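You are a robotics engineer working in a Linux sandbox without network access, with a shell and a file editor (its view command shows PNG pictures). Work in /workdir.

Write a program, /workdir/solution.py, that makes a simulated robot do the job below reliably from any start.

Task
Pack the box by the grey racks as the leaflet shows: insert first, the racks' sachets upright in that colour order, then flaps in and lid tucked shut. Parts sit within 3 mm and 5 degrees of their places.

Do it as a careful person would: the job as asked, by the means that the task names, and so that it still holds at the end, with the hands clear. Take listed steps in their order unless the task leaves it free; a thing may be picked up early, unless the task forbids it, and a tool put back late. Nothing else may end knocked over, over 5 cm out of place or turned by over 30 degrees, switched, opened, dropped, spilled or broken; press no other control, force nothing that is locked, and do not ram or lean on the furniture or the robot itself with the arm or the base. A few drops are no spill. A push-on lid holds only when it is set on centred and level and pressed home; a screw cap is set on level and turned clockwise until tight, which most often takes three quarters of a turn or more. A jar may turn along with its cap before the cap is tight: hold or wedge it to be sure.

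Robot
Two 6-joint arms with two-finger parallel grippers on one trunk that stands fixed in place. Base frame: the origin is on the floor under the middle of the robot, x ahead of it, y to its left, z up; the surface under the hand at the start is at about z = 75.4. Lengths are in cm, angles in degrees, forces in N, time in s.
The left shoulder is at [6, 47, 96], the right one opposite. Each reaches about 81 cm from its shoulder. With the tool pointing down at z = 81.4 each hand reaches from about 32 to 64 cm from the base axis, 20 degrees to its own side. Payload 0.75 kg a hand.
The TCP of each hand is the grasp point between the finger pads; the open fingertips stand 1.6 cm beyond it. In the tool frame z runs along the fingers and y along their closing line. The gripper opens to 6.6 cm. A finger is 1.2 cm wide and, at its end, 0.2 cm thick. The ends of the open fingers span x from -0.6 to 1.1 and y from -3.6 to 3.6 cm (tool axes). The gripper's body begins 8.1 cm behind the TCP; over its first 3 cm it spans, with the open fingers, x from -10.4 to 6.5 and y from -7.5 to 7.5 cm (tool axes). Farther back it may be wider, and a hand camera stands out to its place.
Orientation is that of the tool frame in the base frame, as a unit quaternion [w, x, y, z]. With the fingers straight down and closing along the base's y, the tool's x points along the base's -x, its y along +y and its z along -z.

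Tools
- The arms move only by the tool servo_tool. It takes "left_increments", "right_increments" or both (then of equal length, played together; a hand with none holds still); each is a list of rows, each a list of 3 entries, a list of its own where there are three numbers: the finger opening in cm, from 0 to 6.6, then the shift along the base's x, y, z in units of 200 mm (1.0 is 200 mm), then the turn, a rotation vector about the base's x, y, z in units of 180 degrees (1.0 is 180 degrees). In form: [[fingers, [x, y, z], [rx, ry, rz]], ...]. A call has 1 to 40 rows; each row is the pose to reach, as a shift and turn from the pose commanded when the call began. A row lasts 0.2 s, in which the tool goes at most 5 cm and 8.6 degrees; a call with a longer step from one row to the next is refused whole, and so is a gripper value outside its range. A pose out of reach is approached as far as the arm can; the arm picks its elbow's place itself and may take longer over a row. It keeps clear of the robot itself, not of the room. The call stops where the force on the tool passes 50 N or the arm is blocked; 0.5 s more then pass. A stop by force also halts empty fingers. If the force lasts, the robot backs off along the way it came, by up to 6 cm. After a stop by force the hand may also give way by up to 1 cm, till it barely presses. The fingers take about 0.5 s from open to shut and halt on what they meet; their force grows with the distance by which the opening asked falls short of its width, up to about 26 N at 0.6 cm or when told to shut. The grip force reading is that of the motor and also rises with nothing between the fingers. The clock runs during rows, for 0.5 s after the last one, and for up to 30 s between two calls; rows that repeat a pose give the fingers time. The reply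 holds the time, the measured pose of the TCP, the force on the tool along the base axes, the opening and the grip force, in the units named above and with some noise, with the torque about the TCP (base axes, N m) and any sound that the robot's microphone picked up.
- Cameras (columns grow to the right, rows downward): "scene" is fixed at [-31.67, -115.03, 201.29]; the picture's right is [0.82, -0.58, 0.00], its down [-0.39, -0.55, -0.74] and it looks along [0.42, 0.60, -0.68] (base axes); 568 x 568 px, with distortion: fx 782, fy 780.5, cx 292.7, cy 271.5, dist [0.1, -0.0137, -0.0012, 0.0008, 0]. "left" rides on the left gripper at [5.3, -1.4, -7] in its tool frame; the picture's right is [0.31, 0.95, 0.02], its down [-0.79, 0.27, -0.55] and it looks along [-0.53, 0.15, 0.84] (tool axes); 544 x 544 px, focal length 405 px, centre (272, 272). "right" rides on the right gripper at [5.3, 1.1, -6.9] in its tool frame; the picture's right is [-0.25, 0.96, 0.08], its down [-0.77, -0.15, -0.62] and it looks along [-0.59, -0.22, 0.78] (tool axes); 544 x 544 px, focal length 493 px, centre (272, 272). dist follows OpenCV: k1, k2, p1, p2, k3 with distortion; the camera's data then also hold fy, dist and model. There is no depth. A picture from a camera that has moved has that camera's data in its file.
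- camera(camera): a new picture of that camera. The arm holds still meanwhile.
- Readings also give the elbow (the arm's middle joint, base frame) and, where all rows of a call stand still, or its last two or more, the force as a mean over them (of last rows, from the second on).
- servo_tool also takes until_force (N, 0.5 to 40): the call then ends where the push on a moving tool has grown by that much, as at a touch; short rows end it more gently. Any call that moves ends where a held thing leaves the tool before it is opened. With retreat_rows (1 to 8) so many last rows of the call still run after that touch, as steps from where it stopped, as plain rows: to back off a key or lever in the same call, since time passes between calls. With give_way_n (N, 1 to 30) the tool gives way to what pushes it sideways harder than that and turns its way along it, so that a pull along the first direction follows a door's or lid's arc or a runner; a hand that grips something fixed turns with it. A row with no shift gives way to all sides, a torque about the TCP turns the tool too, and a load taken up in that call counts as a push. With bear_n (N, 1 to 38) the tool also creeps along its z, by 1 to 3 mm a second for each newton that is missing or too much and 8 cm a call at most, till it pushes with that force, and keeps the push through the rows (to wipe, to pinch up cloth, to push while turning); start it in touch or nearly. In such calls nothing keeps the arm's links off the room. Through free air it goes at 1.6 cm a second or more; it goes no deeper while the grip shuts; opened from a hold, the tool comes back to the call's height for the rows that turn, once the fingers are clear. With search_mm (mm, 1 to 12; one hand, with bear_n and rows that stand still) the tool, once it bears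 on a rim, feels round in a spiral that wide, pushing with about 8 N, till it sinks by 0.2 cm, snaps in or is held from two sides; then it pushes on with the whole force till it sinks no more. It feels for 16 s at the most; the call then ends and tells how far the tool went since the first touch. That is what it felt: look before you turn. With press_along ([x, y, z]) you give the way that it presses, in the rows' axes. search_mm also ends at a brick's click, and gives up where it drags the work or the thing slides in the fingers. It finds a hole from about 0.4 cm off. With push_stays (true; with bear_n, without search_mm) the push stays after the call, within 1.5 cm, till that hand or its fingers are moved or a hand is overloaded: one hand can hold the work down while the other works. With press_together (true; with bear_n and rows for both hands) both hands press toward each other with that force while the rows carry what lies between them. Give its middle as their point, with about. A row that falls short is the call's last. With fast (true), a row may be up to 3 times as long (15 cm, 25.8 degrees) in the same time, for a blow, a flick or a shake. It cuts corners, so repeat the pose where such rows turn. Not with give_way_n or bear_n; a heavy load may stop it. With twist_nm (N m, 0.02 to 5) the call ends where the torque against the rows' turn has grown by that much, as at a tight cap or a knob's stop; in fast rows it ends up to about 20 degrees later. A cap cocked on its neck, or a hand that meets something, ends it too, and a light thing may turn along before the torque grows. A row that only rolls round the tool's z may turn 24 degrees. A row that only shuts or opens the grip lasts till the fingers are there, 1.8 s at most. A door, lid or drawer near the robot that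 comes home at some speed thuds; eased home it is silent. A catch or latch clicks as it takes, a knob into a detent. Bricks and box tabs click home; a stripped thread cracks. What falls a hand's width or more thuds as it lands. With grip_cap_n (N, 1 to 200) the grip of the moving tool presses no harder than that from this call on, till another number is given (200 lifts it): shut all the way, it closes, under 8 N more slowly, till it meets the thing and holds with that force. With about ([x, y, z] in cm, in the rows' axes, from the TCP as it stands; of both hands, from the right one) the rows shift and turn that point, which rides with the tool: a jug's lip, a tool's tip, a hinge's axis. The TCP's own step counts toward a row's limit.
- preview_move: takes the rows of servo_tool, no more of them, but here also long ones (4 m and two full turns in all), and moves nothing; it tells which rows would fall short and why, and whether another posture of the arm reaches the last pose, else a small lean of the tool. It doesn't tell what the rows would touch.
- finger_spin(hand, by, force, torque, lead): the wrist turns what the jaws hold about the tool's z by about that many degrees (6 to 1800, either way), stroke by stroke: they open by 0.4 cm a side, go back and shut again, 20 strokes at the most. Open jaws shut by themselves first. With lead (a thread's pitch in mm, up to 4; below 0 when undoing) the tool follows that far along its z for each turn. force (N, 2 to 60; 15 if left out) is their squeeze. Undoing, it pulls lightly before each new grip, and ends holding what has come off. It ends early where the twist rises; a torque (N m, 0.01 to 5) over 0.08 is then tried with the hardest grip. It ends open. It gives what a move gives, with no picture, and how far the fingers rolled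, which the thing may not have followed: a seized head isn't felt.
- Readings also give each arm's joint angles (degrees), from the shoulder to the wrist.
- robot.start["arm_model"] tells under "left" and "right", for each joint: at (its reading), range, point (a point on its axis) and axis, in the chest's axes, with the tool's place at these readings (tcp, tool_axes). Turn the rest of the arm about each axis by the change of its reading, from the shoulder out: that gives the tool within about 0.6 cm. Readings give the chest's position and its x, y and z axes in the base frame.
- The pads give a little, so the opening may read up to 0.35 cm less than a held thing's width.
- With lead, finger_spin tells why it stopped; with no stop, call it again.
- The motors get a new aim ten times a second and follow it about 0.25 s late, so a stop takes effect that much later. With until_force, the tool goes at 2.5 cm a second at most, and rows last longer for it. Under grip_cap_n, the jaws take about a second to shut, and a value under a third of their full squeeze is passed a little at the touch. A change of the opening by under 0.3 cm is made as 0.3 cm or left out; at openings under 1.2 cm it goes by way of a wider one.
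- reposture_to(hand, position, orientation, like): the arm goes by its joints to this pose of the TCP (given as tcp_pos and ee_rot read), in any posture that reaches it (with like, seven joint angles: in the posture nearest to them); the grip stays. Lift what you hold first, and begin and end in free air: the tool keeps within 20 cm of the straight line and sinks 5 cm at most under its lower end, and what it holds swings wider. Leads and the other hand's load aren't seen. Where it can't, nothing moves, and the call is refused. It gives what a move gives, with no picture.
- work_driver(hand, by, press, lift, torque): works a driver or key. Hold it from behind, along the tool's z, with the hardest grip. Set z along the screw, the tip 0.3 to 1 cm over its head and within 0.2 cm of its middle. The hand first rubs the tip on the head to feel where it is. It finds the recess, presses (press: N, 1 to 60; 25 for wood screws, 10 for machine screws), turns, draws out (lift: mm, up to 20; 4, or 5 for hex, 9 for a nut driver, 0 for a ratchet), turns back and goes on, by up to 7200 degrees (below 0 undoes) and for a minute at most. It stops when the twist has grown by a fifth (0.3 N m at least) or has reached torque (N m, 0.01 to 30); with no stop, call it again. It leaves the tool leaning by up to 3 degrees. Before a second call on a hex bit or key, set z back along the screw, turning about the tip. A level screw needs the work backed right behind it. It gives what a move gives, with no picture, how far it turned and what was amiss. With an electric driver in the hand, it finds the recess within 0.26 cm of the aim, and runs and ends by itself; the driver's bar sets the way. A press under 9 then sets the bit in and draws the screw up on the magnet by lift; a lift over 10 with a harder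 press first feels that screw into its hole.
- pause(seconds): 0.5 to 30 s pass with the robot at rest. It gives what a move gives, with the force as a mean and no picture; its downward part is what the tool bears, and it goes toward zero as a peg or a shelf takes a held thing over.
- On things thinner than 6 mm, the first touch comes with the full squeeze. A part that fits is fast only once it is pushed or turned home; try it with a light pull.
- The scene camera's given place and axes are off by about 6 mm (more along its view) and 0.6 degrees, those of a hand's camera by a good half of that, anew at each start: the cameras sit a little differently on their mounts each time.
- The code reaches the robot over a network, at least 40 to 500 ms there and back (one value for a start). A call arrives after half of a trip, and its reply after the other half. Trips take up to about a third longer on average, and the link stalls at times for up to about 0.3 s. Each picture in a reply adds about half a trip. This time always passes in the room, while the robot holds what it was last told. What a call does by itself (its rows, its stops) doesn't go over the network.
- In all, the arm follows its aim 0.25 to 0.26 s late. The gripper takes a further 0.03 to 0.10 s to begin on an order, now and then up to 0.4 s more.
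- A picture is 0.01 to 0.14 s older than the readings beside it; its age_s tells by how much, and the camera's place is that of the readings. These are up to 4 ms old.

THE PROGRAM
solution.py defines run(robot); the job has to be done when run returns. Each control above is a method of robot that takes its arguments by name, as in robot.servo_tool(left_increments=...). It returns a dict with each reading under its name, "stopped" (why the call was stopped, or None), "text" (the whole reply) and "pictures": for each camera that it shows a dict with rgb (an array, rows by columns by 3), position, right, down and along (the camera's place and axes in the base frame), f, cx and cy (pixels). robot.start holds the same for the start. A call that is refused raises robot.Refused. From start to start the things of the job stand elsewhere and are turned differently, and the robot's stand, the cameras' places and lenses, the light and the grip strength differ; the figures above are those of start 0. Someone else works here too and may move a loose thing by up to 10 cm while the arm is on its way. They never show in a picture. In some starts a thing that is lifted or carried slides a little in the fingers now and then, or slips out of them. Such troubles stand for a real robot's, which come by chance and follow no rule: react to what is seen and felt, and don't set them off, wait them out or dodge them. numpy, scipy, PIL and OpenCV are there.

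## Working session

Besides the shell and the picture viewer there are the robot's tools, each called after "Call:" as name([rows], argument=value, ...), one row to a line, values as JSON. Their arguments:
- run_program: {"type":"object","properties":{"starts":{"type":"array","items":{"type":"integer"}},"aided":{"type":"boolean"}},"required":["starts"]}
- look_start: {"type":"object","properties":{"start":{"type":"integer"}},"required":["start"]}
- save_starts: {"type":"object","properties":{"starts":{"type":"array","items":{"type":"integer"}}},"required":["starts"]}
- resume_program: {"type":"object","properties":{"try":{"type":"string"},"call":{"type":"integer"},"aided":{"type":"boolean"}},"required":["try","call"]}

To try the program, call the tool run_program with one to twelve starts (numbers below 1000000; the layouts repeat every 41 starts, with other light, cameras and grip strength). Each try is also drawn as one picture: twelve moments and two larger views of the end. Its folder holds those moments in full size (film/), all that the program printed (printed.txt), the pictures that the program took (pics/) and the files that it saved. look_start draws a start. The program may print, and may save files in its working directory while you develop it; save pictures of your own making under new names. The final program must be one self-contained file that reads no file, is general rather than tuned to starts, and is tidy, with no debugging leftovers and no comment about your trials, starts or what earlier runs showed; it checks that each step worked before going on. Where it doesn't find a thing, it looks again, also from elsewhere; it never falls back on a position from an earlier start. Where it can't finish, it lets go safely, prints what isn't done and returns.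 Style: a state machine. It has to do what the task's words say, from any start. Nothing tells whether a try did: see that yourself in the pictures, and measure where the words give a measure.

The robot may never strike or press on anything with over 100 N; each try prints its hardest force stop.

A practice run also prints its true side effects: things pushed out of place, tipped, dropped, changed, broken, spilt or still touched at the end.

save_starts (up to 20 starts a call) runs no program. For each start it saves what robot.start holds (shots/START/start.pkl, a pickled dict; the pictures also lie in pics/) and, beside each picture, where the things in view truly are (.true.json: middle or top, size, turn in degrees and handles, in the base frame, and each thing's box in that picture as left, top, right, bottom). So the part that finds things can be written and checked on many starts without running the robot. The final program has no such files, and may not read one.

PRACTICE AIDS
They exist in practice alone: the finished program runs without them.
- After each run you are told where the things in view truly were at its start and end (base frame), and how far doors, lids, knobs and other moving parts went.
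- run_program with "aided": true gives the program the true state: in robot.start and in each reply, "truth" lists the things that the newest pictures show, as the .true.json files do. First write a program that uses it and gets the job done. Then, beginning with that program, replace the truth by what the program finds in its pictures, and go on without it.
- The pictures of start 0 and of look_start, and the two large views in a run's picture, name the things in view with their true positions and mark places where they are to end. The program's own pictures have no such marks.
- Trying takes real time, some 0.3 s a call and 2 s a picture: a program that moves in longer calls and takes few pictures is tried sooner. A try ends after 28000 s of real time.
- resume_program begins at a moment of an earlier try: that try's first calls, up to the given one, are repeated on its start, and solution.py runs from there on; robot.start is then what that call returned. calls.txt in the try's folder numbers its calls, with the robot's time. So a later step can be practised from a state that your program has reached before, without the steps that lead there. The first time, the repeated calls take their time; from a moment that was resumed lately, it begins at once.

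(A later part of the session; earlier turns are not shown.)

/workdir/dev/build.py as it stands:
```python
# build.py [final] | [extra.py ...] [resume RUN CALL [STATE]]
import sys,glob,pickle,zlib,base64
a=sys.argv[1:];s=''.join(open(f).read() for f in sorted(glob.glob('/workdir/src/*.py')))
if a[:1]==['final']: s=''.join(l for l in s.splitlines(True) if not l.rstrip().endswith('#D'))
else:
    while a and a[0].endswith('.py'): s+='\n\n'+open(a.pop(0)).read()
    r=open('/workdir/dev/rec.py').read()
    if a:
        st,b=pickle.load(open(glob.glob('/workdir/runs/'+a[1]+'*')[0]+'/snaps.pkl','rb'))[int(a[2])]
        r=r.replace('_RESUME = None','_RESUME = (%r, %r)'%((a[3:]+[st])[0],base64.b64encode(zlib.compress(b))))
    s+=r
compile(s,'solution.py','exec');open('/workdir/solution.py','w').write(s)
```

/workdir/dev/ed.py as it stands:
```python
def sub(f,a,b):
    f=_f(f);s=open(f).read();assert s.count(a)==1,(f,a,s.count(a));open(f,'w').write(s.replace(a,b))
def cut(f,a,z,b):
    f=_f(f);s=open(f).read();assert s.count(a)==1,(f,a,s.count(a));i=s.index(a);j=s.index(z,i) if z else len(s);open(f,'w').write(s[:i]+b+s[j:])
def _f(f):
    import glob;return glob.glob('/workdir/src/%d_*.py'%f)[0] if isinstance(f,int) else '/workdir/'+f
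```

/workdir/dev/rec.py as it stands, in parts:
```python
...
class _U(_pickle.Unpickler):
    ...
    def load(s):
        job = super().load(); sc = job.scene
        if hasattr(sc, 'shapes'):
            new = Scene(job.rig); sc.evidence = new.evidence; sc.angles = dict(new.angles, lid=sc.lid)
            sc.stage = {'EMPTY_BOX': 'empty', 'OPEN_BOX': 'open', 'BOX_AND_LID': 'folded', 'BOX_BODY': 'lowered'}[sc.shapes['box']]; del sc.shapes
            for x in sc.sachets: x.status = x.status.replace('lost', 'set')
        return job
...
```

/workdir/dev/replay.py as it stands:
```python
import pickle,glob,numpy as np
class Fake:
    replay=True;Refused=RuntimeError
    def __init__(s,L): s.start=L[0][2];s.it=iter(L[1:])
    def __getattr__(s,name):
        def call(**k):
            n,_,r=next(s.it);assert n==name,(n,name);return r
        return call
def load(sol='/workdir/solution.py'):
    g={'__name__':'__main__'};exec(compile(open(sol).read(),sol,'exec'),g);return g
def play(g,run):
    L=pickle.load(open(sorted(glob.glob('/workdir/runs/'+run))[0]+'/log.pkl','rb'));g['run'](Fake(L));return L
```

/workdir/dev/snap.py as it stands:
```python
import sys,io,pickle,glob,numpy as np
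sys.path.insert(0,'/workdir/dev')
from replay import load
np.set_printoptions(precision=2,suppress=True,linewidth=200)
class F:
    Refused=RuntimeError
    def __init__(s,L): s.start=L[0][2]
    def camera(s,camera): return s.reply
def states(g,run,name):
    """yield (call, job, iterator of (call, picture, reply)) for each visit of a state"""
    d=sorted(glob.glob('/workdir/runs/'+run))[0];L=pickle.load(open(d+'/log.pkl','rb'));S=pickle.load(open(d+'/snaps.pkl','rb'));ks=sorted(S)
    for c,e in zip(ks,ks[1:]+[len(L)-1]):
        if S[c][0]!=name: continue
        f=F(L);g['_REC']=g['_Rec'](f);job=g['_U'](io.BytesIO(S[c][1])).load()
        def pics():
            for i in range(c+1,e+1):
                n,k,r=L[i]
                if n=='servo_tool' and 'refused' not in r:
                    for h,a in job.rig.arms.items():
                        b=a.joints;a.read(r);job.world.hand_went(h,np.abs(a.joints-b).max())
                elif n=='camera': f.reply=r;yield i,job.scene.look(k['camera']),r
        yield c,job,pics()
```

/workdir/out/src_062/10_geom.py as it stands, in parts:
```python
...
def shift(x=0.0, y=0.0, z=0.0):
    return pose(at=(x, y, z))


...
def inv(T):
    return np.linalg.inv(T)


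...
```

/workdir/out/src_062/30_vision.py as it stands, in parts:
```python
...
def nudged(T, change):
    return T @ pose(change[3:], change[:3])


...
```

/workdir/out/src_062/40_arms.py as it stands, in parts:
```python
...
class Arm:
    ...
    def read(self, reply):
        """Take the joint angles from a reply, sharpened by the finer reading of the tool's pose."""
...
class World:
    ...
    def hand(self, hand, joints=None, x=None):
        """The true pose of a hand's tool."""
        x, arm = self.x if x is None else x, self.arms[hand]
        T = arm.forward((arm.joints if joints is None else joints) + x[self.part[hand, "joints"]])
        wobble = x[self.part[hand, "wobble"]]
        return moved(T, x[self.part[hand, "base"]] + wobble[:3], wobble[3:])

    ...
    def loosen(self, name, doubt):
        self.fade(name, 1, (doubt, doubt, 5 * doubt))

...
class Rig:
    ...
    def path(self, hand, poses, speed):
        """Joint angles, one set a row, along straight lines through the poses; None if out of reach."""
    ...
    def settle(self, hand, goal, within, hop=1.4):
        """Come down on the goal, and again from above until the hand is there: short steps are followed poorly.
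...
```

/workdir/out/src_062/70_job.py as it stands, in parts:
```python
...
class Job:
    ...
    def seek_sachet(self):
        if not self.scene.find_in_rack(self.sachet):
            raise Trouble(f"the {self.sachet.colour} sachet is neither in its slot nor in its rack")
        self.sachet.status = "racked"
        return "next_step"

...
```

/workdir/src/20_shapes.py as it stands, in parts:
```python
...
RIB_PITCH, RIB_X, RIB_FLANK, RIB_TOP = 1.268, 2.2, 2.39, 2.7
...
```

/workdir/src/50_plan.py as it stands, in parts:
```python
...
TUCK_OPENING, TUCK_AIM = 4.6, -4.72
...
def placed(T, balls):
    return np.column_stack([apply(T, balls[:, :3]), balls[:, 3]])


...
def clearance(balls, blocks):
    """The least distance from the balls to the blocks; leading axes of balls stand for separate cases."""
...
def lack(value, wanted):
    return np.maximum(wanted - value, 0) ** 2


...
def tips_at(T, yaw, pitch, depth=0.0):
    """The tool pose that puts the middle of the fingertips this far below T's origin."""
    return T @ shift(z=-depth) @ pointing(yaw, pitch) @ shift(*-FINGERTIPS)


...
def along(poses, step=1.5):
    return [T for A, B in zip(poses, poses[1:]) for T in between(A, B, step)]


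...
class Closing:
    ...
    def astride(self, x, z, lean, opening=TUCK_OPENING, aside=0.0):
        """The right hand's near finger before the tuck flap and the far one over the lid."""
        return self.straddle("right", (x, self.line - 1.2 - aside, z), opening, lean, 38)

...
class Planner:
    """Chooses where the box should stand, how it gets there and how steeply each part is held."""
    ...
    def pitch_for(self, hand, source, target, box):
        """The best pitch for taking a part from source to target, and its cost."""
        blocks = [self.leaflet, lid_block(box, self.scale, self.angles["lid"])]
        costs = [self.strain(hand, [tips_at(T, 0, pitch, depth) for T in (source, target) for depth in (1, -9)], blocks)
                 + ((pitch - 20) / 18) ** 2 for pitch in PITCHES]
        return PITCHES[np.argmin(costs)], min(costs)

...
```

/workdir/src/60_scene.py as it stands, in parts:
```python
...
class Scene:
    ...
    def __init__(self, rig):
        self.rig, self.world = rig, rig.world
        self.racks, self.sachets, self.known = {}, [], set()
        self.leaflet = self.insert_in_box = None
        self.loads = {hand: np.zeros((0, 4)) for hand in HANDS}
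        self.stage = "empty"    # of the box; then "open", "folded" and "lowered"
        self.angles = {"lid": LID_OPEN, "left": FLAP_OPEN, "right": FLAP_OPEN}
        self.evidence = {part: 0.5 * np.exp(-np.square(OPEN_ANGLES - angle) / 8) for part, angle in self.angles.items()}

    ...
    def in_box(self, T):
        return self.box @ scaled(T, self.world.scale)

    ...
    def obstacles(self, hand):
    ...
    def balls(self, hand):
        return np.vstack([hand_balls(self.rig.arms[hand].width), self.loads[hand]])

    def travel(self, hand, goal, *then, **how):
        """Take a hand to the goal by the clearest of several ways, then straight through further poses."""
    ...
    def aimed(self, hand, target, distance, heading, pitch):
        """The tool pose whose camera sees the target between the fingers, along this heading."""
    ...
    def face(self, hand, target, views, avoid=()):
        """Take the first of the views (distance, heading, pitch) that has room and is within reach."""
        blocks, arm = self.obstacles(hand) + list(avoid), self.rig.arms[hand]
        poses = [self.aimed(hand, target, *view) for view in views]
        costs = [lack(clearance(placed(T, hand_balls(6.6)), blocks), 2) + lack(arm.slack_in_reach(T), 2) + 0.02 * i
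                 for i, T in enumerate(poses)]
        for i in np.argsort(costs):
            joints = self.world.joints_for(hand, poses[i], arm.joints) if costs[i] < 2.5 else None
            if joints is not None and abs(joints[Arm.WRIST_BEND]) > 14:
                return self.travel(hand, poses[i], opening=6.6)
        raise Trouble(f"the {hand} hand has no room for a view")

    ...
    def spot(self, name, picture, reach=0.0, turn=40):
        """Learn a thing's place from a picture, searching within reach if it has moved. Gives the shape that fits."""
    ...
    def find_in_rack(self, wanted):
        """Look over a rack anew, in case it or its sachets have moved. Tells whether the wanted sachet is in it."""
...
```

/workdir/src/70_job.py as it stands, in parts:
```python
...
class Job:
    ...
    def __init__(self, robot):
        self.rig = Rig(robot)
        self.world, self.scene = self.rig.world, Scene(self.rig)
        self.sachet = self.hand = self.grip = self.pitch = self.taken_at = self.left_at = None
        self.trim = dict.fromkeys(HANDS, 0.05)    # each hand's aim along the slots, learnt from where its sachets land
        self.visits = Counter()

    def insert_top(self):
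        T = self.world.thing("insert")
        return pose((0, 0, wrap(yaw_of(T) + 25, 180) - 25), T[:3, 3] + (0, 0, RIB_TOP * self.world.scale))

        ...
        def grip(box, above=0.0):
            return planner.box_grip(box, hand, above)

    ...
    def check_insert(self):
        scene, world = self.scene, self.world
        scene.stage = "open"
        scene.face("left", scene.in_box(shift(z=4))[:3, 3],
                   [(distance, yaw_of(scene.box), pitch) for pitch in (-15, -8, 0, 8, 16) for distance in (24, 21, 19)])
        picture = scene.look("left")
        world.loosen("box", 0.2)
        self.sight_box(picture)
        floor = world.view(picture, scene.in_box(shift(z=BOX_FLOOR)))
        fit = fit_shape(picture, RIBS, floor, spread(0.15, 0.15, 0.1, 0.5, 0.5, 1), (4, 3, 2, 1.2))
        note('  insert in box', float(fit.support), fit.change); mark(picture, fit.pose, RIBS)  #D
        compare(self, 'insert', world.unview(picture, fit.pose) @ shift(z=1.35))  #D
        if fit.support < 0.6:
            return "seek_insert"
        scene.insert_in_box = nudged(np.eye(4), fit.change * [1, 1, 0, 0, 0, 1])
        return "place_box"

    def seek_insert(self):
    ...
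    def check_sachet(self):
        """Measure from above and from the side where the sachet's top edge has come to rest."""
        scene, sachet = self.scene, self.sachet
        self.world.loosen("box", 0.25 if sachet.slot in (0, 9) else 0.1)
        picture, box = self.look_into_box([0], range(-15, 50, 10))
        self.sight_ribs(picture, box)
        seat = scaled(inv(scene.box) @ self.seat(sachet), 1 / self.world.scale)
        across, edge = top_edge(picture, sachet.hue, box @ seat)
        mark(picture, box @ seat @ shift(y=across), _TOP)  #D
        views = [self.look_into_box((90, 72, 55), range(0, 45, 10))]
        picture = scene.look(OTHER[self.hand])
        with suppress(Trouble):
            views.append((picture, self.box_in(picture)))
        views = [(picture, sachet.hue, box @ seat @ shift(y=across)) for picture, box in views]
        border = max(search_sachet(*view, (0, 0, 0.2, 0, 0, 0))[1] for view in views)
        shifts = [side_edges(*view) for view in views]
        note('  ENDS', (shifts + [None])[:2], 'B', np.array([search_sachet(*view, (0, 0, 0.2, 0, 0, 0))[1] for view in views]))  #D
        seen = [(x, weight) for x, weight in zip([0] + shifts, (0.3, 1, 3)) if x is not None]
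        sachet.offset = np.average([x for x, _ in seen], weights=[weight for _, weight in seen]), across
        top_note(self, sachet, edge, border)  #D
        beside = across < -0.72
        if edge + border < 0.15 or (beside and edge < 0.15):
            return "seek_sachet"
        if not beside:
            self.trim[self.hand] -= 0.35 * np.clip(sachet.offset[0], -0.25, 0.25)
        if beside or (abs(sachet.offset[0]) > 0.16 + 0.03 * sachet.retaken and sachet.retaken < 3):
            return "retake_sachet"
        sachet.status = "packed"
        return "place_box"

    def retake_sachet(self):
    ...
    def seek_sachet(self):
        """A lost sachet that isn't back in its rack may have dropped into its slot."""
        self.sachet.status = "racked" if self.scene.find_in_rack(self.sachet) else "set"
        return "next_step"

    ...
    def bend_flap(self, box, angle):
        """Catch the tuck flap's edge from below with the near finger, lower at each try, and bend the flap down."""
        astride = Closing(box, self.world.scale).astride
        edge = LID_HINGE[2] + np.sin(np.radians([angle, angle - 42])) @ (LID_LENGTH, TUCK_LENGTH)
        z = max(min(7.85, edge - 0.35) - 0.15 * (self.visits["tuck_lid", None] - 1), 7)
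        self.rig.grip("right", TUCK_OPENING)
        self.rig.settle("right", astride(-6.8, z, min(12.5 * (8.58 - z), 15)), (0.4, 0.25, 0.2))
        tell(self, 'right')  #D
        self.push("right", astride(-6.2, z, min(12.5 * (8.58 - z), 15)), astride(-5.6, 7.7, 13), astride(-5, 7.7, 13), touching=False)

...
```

```bash
cd /workdir && cat > /tmp/e2.py <<'E'
exec(open('/workdir/dev/ed.py').read())
sub(60,'{part: 0.5 * np.exp','{part: 1.5 * np.exp')
sub(70,'''        self.sachet.status = "racked" if self.scene.find_in_rack(self.sachet) else "set"
        return "next_step"''','''        if not self.scene.find_in_rack(self.sachet):
            return "check_sachet"
        self.sachet.status = "racked"
        return "take_sachet"''')
sub(70,'''        if edge + border < 0.15 or (beside and edge < 0.15):''','''        unclear = edge < 0.15 or across > 0.45    # that far over, it may be its neighbour's edge
        if edge + border < 0.15 or (unclear and (beside or sachet.status == "lost")):''')
sub(70,'''        self.rig.grip("right", TUCK_OPENING)
        self.rig.settle("right", astride(-6.8, z, min(12.5 * (8.58 - z), 15)), (0.4, 0.25, 0.2))''','''        lean = min(12.5 * (8.58 - z), 15)
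        self.rig.grip("right", TUCK_OPENING)
        self.rig.settle("right", astride(-6.8, z, lean), (0.4, 0.25, 0.2))''')
sub(70,'astride(-6.2, z, min(12.5 * (8.58 - z), 15))','astride(-6.2, z, lean)')
E
python3 /tmp/e2.py && python3 dev/build.py && python3 dev/lint.py; cat > dev/an51.py <<'E'
import sys,os
from snap import *
g=load(); globals().update({k:g[k] for k in 'shift inv tips_at Planner RIB_TOP Closing placed clearance along TUCK_OPENING yaw_of'.split()})
def go(job,hand,goal):
    R=[];job.rig.move=lambda h,*p,**k:R.extend(p);job.rig.bend_wrist=lambda h:0
    here=job.world.hand(hand);job.scene.travel(hand,goal);way=along([here]+R)
    B=job.scene.obstacles(hand);W=np.array([placed(T,job.scene.balls(hand)) for T in way]);room=clearance(W,B)
    j=room.argmin();b=np.argmin([clearance(W[j],[x]) for x in B])-len(B)
    return 'n%d top %.0f room %.1f@%d/%d b%d'%(len(R),max(T[2,3] for T in R)-job.world.table,room.min(),j,len(way),b)
for d in sorted(glob.glob('/workdir/runs/06[0-2]*')):
    run=os.path.basename(d);o=run[-3:]
    for c,job,pics in states(g,run,'set_insert'):
        next(pics);o+=' SET '+go(job,'left',job.scene.in_box(shift(0,0,11))@inv(job.grip))
    for c,job,pics in states(g,run,'take_insert'):
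        i,p,r=next(pics);job.scene.spot('insert',p,12);sc=job.scene
        pitch,_=Planner(sc).pitch_for("left",job.insert_top(),sc.in_box(shift(z=RIB_TOP)),sc.box)
        o+=' TAKE '+go(job,'left',tips_at(job.insert_top()@shift(-2.5),0,pitch,-2.5))
    print(o)
E
cd dev && time python3 an51.py
```

```text
[] 2182Traceback (most recent call last):
  File "/workdir/dev/an51.py", line 13, in <module>
    next(pics);o+=' SET '+go(job,'left',job.scene.in_box(shift(0,0,11))@inv(job.grip))
                          ~~^^^^^^^^^^^^^^^^^^^^^^^^^^^^^^^^^^^^^^^^^^^^^^^^^^^^^^^^^^
  File "/workdir/dev/an51.py", line 6, in go
    here=job.world.hand(hand);job.scene.travel(hand,goal);way=along([here]+R)
                              ~~~~~~~~~~~~~~~~^^^^^^^^^^^
  File "/workdir/solution.py", line 1305, in travel
    for route in sorted(routes, key=cost)[:4]:
                 ~~~~~~^^^^^^^^^^^^^^^^^^
  File "/workdir/solution.py", line 1303, in cost
    return lack(room, 1.6).sum() + 0.03 * len(way) + 10 * lack(min(map(arm.slack_in_reach, way)), 0.7)
                                                               ~~~^^^^^^^^^^^^^^^^^^^^^^^^^^^^^^
  File "/workdir/solution.py", line 681, in slack_in_reach
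    return self.slack(apply(T, self.wrist))
           ~~~~~~~~~~^^^^^^^^^^^^^^^^^^^^^^
  File "/workdir/solution.py", line 677, in slack
    rise = np.maximum(np.arctan2(up, out), self.least_rise)
                                           ^^^^^^^^^^^^^^^
AttributeError: 'Arm' object has no attribute 'least_rise'

real	0m0.913s
user	0m0.789s
sys	0m0.203s
```

```bash
cd /workdir && python3 - <<'E'
exec(open('/workdir/dev/ed.py').read())
sub('dev/snap.py',"""        def pics():""","""        for h,a in job.rig.arms.items():
            if not hasattr(a,'least_rise'): a.__dict__={**g['Arm'](f.start,h).__dict__,**a.__dict__}
        def pics():""")
E
cd dev && time python3 an51.py
```

```text
205 SET n4 top 24 room 1.2@29/30 b-1 TAKE n2 top 11 room 2.1@5/6 b-24
206 SET n6 top 15 room 1.2@28/30 b-1 TAKE n2 top 10 room 2.2@5/6 b-30
207 SET n6 top 19 room 1.2@28/29 b-1 TAKE n2 top 11 room 2.2@5/6 b-28
208 SET n6 top 19 room 1.2@38/39 b-1 TAKE n2 top 11 room 2.1@5/6 b-25
209 SET n4 top 23 room 1.0@29/30 b-1 TAKE n2 top 11 room 1.8@6/8 b-1
210 SET n6 top 14 room 0.9@33/35 b-1 TAKE n2 top 11 room 2.0@7/8 b-30
211 SET n4 top 15 room 1.3@27/29 b-1 TAKE n2 top 11 room 2.2@5/6 b-24
212 SET n6 top 19 room 1.3@26/27 b-1 TAKE n2 top 11 room 2.1@5/6 b-24
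213 SET n4 top 19 room 1.2@23/24 b-1 SET n6 top 18 room 1.2@27/28 b-1 TAKE n2 top 11 room 2.1@5/6 b-32 TAKE n2 top 12 room 2.2@7/8 b-32 TAKE n2 top 11 room 2.1@5/6 b-32
214 SET n4 top 18 room 0.9@30/31 b-1 TAKE n2 top 11 room 2.1@5/6 b-22
215 SET n4 top 24 room -0.3@3/28 b-1 TAKE n2 top 10 room 2.2@5/6 b-30 TAKE n2 top 10 room -1.5@7/8 b-1
216 SET n4 top 18 room 1.1@32/33 b-1 TAKE n2 top 11 room 2.2@5/6 b-32
217 SET n4 top 23 room 1.0@31/32 b-1 TAKE n2 top 10 room 1.4@4/6 b-1
218 SET n4 top 23 room 1.0@29/30 b-1 TAKE n2 top 10 room 2.1@5/6 b-1
219 SET n4 top 23 room 1.1@29/30 b-1 TAKE n2 top 11 room 0.5@6/8 b-1
220 SET n4 top 19 room 1.1@22/23 b-1 TAKE n2 top 11 room -1.4@6/7 b-28
221 SET n4 top 23 room 0.9@29/30 b-1 TAKE n2 top 10 room 2.1@5/6 b-22
222 SET n6 top 15 room 0.4@16/32 b-1 TAKE n2 top 11 room -0.4@7/8 b-1
223 SET n4 top 18 room 0.9@29/30 b-1 TAKE n2 top 11 room 2.1@7/8 b-22
224 SET n6 top 15 room 1.3@30/32 b-1 TAKE n2 top 10 room 1.9@5/6 b-28
225 SET n4 top 23 room 0.9@29/30 b-1 TAKE n2 top 11 room 2.1@7/8 b-22 TAKE n2 top 11 room 2.1@7/8 b-22 TAKE n2 top 11 room -0.4@6/8 b-1
226 SET n6 top 18 room 1.1@30/31 b-1 TAKE n2 top 10 room 2.2@5/6 b-28
227 SET n6 top 19 room 1.3@32/33 b-1 TAKE n2 top 11 room 2.0@5/6 b-29
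228 SET n4 top 18 room 1.0@29/30 b-1 TAKE n2 top 10 room 2.2@5/6 b-22
229 SET n6 top 18 room 1.1@28/29 b-1 TAKE n2 top 11 room 2.1@5/6 b-30
230 SET n6 top 18 room 1.1@31/32 b-1 TAKE n2 top 10 room 2.2@5/6 b-22
231 SET n4 top 19 room 1.2@30/31 b-1 TAKE n2 top 9 room 2.3@5/6 b-22
232 SET n6 top 19 room 1.2@27/28 b-1 TAKE n2 top 10 room 2.0@5/6 b-1
233 SET n6 top 14 room 1.0@28/30 b-1 TAKE n2 top 11 room 1.6@7/8 b-28
234 SET n4 top 24 room 1.2@31/32 b-1 TAKE n2 top 11 room 2.2@7/8 b-28 TAKE n2 top 11 room 2.3@9/10 b-22 TAKE n2 top 12 room 2.3@7/8 b-22
235 SET n6 top 19 room 1.2@29/30 b-1 TAKE n2 top 10 room 1.7@3/6 b-27
236 SET n6 top 15 room 1.3@29/31 b-1 TAKE n2 top 11 room 2.0@5/6 b-24
237 SET n4 top 19 room 1.2@27/28 b-1 TAKE n2 top 11 room 2.1@5/6 b-28
238 SET n4 top 23 room 1.1@33/34 b-1 TAKE n2 top 10 room 2.2@5/6 b-26
239 SET n4 top 18 room 1.0@26/27 b-1 TAKE n2 top 11 room 2.2@7/8 b-22
240 SET n4 top 24 room 1.2@29/30 b-1 TAKE n2 top 10 room 1.8@5/6 b-1
real	0m58.291s
user	0m55.587s
sys	0m2.167s
```

```bash
cd /workdir && python3 - <<'E'
exec(open('/workdir/dev/ed.py').read())
sub(60,'''            return lack(room, 1.6).sum() + 0.03 * len(way) + 10 * lack(min(map(arm.slack_in_reach, way)), 0.7)''','''            lifted = (route[0][2, 3] - max(here[2, 3], goal[2, 3])).clip(0) * bool(len(self.loads[hand]))
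            return lack(room, 1.6).sum() + 0.03 * len(way) + 0.12 * lifted + 10 * lack(min(map(arm.slack_in_reach, way)), 0.7)''')
E
python3 dev/build.py; cd dev && time python3 an51.py | sed 's/ TAKE.*//' | paste - - -
```

```text
205 SET n6 top 15 room 1.2@28/30 b-1	206 SET n6 top 15 room 1.2@28/30 b-1	207 SET n6 top 15 room 1.2@26/28 b-1
208 SET n6 top 19 room 1.2@38/39 b-1	209 SET n6 top 14 room 1.0@29/31 b-1	210 SET n6 top 14 room 0.9@33/35 b-1
211 SET n4 top 15 room 1.3@27/29 b-1	212 SET n6 top 15 room 1.3@24/26 b-1	213 SET n4 top 15 room 1.2@22/24 b-1 SET n4 top 14 room 1.2@22/24 b-1
214 SET n4 top 14 room 0.9@25/27 b-1	215 SET n4 top 24 room -0.3@3/28 b-1	216 SET n4 top 14 room 1.1@26/28 b-1
217 SET n6 top 14 room 1.0@33/35 b-1	218 SET n6 top 14 room 1.0@32/34 b-1	219 SET n6 top 14 room 1.1@29/31 b-1
220 SET n4 top 15 room 1.1@17/19 b-1	221 SET n6 top 14 room 0.9@29/31 b-1	222 SET n6 top 15 room 0.4@16/32 b-1
223 SET n4 top 14 room 0.9@24/26 b-1	224 SET n6 top 15 room 1.3@30/32 b-1	225 SET n4 top 23 room 0.9@29/30 b-1
226 SET n6 top 14 room 1.1@28/30 b-1	227 SET n6 top 15 room 1.3@30/32 b-1	228 SET n6 top 14 room 1.0@30/32 b-1
229 SET n4 top 14 room 1.1@23/25 b-1	230 SET n6 top 14 room 1.1@29/31 b-1	231 SET n6 top 15 room 1.2@32/34 b-1
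232 SET n6 top 15 room 1.2@26/28 b-1	233 SET n6 top 14 room 1.0@28/30 b-1	234 SET n6 top 15 room 1.2@32/34 b-1
235 SET n6 top 15 room 1.2@27/29 b-1	236 SET n6 top 15 room 1.3@29/31 b-1	237 SET n4 top 15 room 1.2@25/27 b-1
238 SET n6 top 14 room 1.1@36/38 b-1	239 SET n4 top 14 room 1.0@21/23 b-1	240 SET n6 top 15 room 1.2@29/31 b-1
real	0m58.398s
user	0m55.874s
sys	0m1.647s
```

```bash
cd /workdir && python3 - <<'E'
exec(open('/workdir/dev/ed.py').read())
sub('dev/snap.py',"if S[c][0]!=name: continue","if S[c][0] not in name.split(): continue")
E
cat > dev/an52.py <<'E'
import sys,os
from snap import *
from multiprocessing import Pool
g=load()
def one(d):
    run=os.path.basename(d);o=run[-3:];keep=None;sup=[];fail=0;bare=0
    for c,job,pics in states(g,run,'check_insert check_sachet check_flaps'):
        sc=job.scene
        if keep: sc.angles,sc.evidence=keep
        keep=sc.angles,sc.evidence
        if sc.stage=='empty': sc.stage='open'
        for i,p,r in pics:
            b=dict(sc.angles);job.world.loosen('box',.1)
            s=sc.spot('box',p,.01,.01);fail+=s is None;bare+=s is g['BARE_BOX']
            for k in b:
                if b[k]!=sc.angles[k] and (k=='lid' or sc.stage=='open'): o+=' %d:%s=%d(%s)'%(i,k,sc.angles[k],[t['now'] for t in r['truth'] if t['name'].endswith({'lid':'box lid'}.get(k,k+' dust flap'))])
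    return o+' fail %d bare %d'%(fail,bare)
print(*Pool(2).map(one,sorted(glob.glob('/workdir/runs/06[1-2]*'))),sep='\n')
E
cd dev; time python3 an52.py
```

```text
217 274:right=122([124.5]) fail 0 bare 0
218 458:right=114([130.7]) 459:right=130([130.7]) fail 0 bare 0
219 fail 0 bare 0
220 129:left=126([125.4]) fail 0 bare 0
221 fail 0 bare 0
222 fail 0 bare 0
223 fail 0 bare 0
224 fail 0 bare 0
225 130:lid=126([125.0]) 404:left=122([120.7]) fail 0 bare 0
226 fail 0 bare 0
227 150:left=122([123.3]) fail 0 bare 0
228 fail 0 bare 0
229 fail 0 bare 0
230 142:left=126([125.6]) fail 0 bare 0
231 151:left=128([127.4]) 369:right=132([131.1]) fail 0 bare 0
232 fail 0 bare 0
233 115:lid=134([133.6]) 144:left=136([133.7]) 369:right=130([127.7]) fail 0 bare 2
234 fail 0 bare 0
235 fail 0 bare 0
236 fail 0 bare 0
237 fail 1 bare 0
238 378:left=122([122.3]) fail 0 bare 1
239 157:left=128([128.0]) fail 0 bare 0
240 138:left=124([122.8]) fail 0 bare 0
real	0m26.932s
user	0m48.583s
sys	0m1.512s
```

```bash
cd /workdir && cat > /tmp/e3.py <<'E'
exec(open('/workdir/dev/ed.py').read())
import re
f=_f(70);s=open(f).read()
s=re.sub(r'visits\[("\w+"|state), (None|self\.sachet)\]',r'visits[\1]',s);open(f,'w').write(s)
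sub(70,'self.visits = Counter()','self.visits = Counter()    # of each state since the last part was packed')
sub(70,'''        scene.insert_in_box = nudged(np.eye(4), fit.change * [1, 1, 0, 0, 0, 1])
''','''        scene.insert_in_box = nudged(np.eye(4), fit.change * [1, 1, 0, 0, 0, 1])
        self.visits.clear()
''')
sub(70,'''        sachet.status = "packed"
''','''        sachet.status = "packed"
        self.visits.clear()
''')
sub(70,'''            self.visits[state] += 1
''','''            self.visits[state] += 1
            self.scene.farther = 2 * (self.visits["recover"] % 3)
''')
sub(60,'''        self.stage = "empty"''','''        self.farther = 0        # views are varied by this distance after trouble
        self.stage = "empty"''')
sub(60,'poses = [self.aimed(hand, target, *view) for view in views]','poses = [self.aimed(hand, target, distance + self.farther, *turns) for distance, *turns in views]')
sub('dev/rec.py',"sc.evidence = new.evidence;","sc.evidence = new.evidence; sc.farther = 0;")
E
python3 /tmp/e3.py; grep -n "visits" src/70_job.py | cut -c1-150; grep -n visits dev/x_*.py; python3 dev/build.py resume 062_start233 402; python3 dev/lint.py; python3 dev/build.py resume 062_start233 402; head -3 runs/062_start233/calls.txt; sed -n '400,406p' runs/062_start233/calls.txt | cut -c1-100
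```

```text
20:        self.visits = Counter()    # of each state since the last part was packed
238:        self.visits.clear()
244:        part = (0.3, 0.8, -0.2)[(self.visits["seek_insert"] - 1) % 3]
348:        if (sure and norm(gap(before, self.grip)[0]) < 0.8) or self.visits["aim_sachet"] % 3 == 0:
437:        self.visits.clear()
474:        return support > 0.71 - 0.1 * max(self.visits["fold_flaps"] - 3, 0)
552:        return "press_lid" if lid > 1 or not self.visits["press_lid"] else "finish"
602:        z = max(min(7.85, edge - 0.35) - 0.15 * (self.visits["tuck_lid"] - 1), 7)
692:            self.visits[state] += 1
693:            self.scene.farther = 2 * (self.visits["recover"] % 3)
694:            if state != "next_step" and self.visits[state] > (12 if state.startswith(("check", "aim")) else 6):
[] 2187
1 2.2 s servo_tool
2 3.7 s servo_tool
3 4.2 s camera
400 772.6 s servo_tool
401 773.0 s camera
402 773.7 s camera
403 779.2 s servo_tool
404 783.0 s servo_tool
405 783.4 s camera
406 789.1 s servo_tool
```

Call:
resume_program(try="062_start233", call=402, aided=true)

```text
start 233: the program ran to its end; ended at 1045 s after 93 calls; force stops 0; side effects: none; picture: runs/063_start233/film.png
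truly, at the start (base frame, cm): variety box middle [41.8, 5.6, 78.2], turned -46.0 degrees; slotted insert middle [48.6, 22.8, 76.3], turned -88.0 degrees; orange sachet middle [37.5, 20.1, 78.7]; orange sachet middle [31.7, -11.8, 78.7]; lemon sachet middle [36.5, 29.0, 78.7]; lemon sachet middle [31.6, -20.8, 78.7]; apple sachet middle [37.2, 23.1, 78.7]; apple sachet middle [37.7, 26.1, 78.7]; berry sachet middle [36.2, 32.0, 78.7]; berry sachet middle [31.6, -14.8, 78.7]; grape sachet middle [31.6, -23.8, 78.7]; grape sachet middle [31.6, -17.8, 78.7]; leaflet middle [45.1, -26.0, 89.4], turned -95.0 degrees; sachet rack middle [31.3, -17.9, 76.4], turned -90.0 degrees; variety box tuck flap middle [48.3, 11.9, 91.4], turned to 62.0 degrees (shut 10.0, open 80.0); variety box right dust flap middle [47.1, 0.5, 82.5], turned to 118.0 degrees (shut 0.0, open 150.0)
truly, at the end (base frame, cm): variety box middle [35.6, 4.1, 78.2], turned -80.0 degrees; slotted insert middle [35.5, 4.0, 76.5], turned -80.0 degrees; orange sachet middle [34.8, 9.5, 78.2]; orange sachet middle [35.0, 8.3, 78.2]; lemon sachet middle [35.1, 7.1, 78.2]; lemon sachet middle [35.3, 5.7, 78.2]; apple sachet middle [35.9, 3.4, 78.2]; apple sachet middle [35.6, 4.8, 78.2]; berry sachet middle [36.1, 2.0, 78.2]; berry sachet middle [36.1, 0.9, 78.2]; grape sachet middle [36.5, -1.3, 78.2]; grape sachet middle [36.3, -0.2, 78.2]; leaflet middle [45.1, -26.0, 89.4], turned -95.0 degrees; sachet rack middle [31.3, -17.9, 76.4], turned -90.0 degrees; sachet rack middle [36.9, 26.0, 76.4], turned -83.0 degrees; variety box left dust flap middle [34.9, 9.6, 81.4], turned to 0.9 degrees (shut 0.0, open 150.0)
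truly, parts that move: variety box tuck flap turns from 10 (shut) to 80 (open) degrees: 62 at the start, -0.1 to 63.5 on the way, 10 at the end; variety box right dust flap turns from 0 (shut) to 150 (open) degrees: 118 at the start, -0 to 127.7 on the way, 0.9 at the end; variety box left dust flap turns from 0 (shut) to 150 (open) degrees: 118 at the start, -0 to 150 on the way, 0.9 at the end; variety box lid turns from 0 (shut) to 115 (open) degrees: 115 at the start, -0 to 135.2 on the way, -0 at the end
The box is packed and shut.
```

```bash
cd /workdir && grep "==\|HINGE\|  lid \|TROUBLE\|TIGHT" runs/063_start233/notes.txt | cut -c1-120; grep "TELL" runs/063_start233/notes.txt | sed -n '6,18p' | cut -c1-150
```

```text
[0 0s] == check_flaps
[3 783s] == fold_flaps
[12 820s] == check_flaps
[16 828s] == lower_lid
[31 880s] == check_lid
[36 892s]   lid 136 0.69 out 0.37
[36 892s] == lower_lid
[51 945s] == check_lid
[56 957s]   lid 13 0.73 out 0.78
[56 957s] == tuck_lid
[78 1007s] == check_lid
[83 1019s]   lid 0 0.74 out 0.29
[83 1019s] == press_lid
[86 1029s] == check_lid
[91 1038s]   lid 0 0.70 out 0.36
[91 1038s] == finish
[93 1045s] == done
[20 847s]   TELL r [-3.05 -5.4   6.94] lid 134.00 b 38.00 w 0.00 G 15.00 lean -122 [36.1, 4.0, 78.2] -79.00 0 thud flaps 39.70 -0.00
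[21 852s]   TELL l [-1.31  6.2   8.76] lid 135.20 b 38.00 w 6.55 G 0.10 lean 27 [36.2, 4.0, 78.2] -79.00 0  flaps 39.70 -0.00
[22 855s]   TELL l [-1.33  6.14  6.96] lid 135.20 b 38.00 w 6.55 G 0.00 lean 28 [36.2, 4.0, 78.2] -79.00 0 thud flaps 0.50 -0.00
[23 857s]   TELL l [-1.31  6.19  6.97] lid 135.20 b 38.00 w 5.94 G 0.10 lean 33 [36.2, 4.0, 78.2] -79.00 0 thud flaps -0.00 -0.00
[24 858s]   TELL l [-1.18  5.97  7.  ] lid 135.10 b 38.00 w 4.97 G 0.10 lean 37 [36.1, 4.0, 78.2] -79.00 0  flaps 2.50 -0.00
[25 860s]   TELL l [-1.11  5.96  7.09] lid 135.10 b 38.00 w 4.00 G 0.00 lean 36 [36.1, 4.0, 78.2] -79.00 0  flaps 9.60 -0.00
[26 862s]   TELL l [-1.05  6.01  6.94] lid 135.10 b 38.00 w 3.96 G 0.10 lean 36 [36.1, 4.0, 78.2] -79.00 0 thud flaps -0.00 -0.00
[27 868s]   TELL r [-1.86 -3.92 12.57] lid 135.10 b 38.00 w 0.00 G 15.40 lean -123 [36.1, 4.0, 78.2] -79.00 0  flaps -0.00 35.40
[28 872s]   TELL l [-1.37 10.15  8.32] lid 135.10 b 38.00 w 4.00 G 0.10 lean 36 [36.1, 4.0, 78.2] -79.00 0  flaps 33.10 35.40
[29 875s]   TELL l [-1.29 16.93 14.57] lid 135.10 b 38.00 w 4.00 G 0.10 lean 5 [36.1, 4.0, 78.2] -79.00 0  flaps 33.10 35.40
[30 878s]   TELL r [-2.08 -4.1   7.88] lid 135.10 b 38.00 w 0.00 G 14.60 lean -123 [36.1, 4.0, 78.2] -79.00 0  flaps 33.10 35.40
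[31 880s]   TELL r [-1.94 -3.84 13.86] lid 135.10 b 38.00 w 0.00 G 15.10 lean -123 [36.1, 4.0, 78.2] -79.00 0  flaps 33.10 35.40
[40 912s]   TELL r [-2.91 -5.71  6.96] lid 135.00 b 38.00 w 0.00 G 18.80 lean -123 [36.1, 4.0, 78.2] -79.00 0 thud flaps 33.10 -0.00
```

```bash
cd /workdir && python3 dev/build.py && cp solution.py out/sol_064.py && mkdir -p out/src_064 && cp src/*.py out/src_064/ && rm -rf runs/0[0-4]*/pics runs/05[0-7]*/pics
```

```text
(no output)
```

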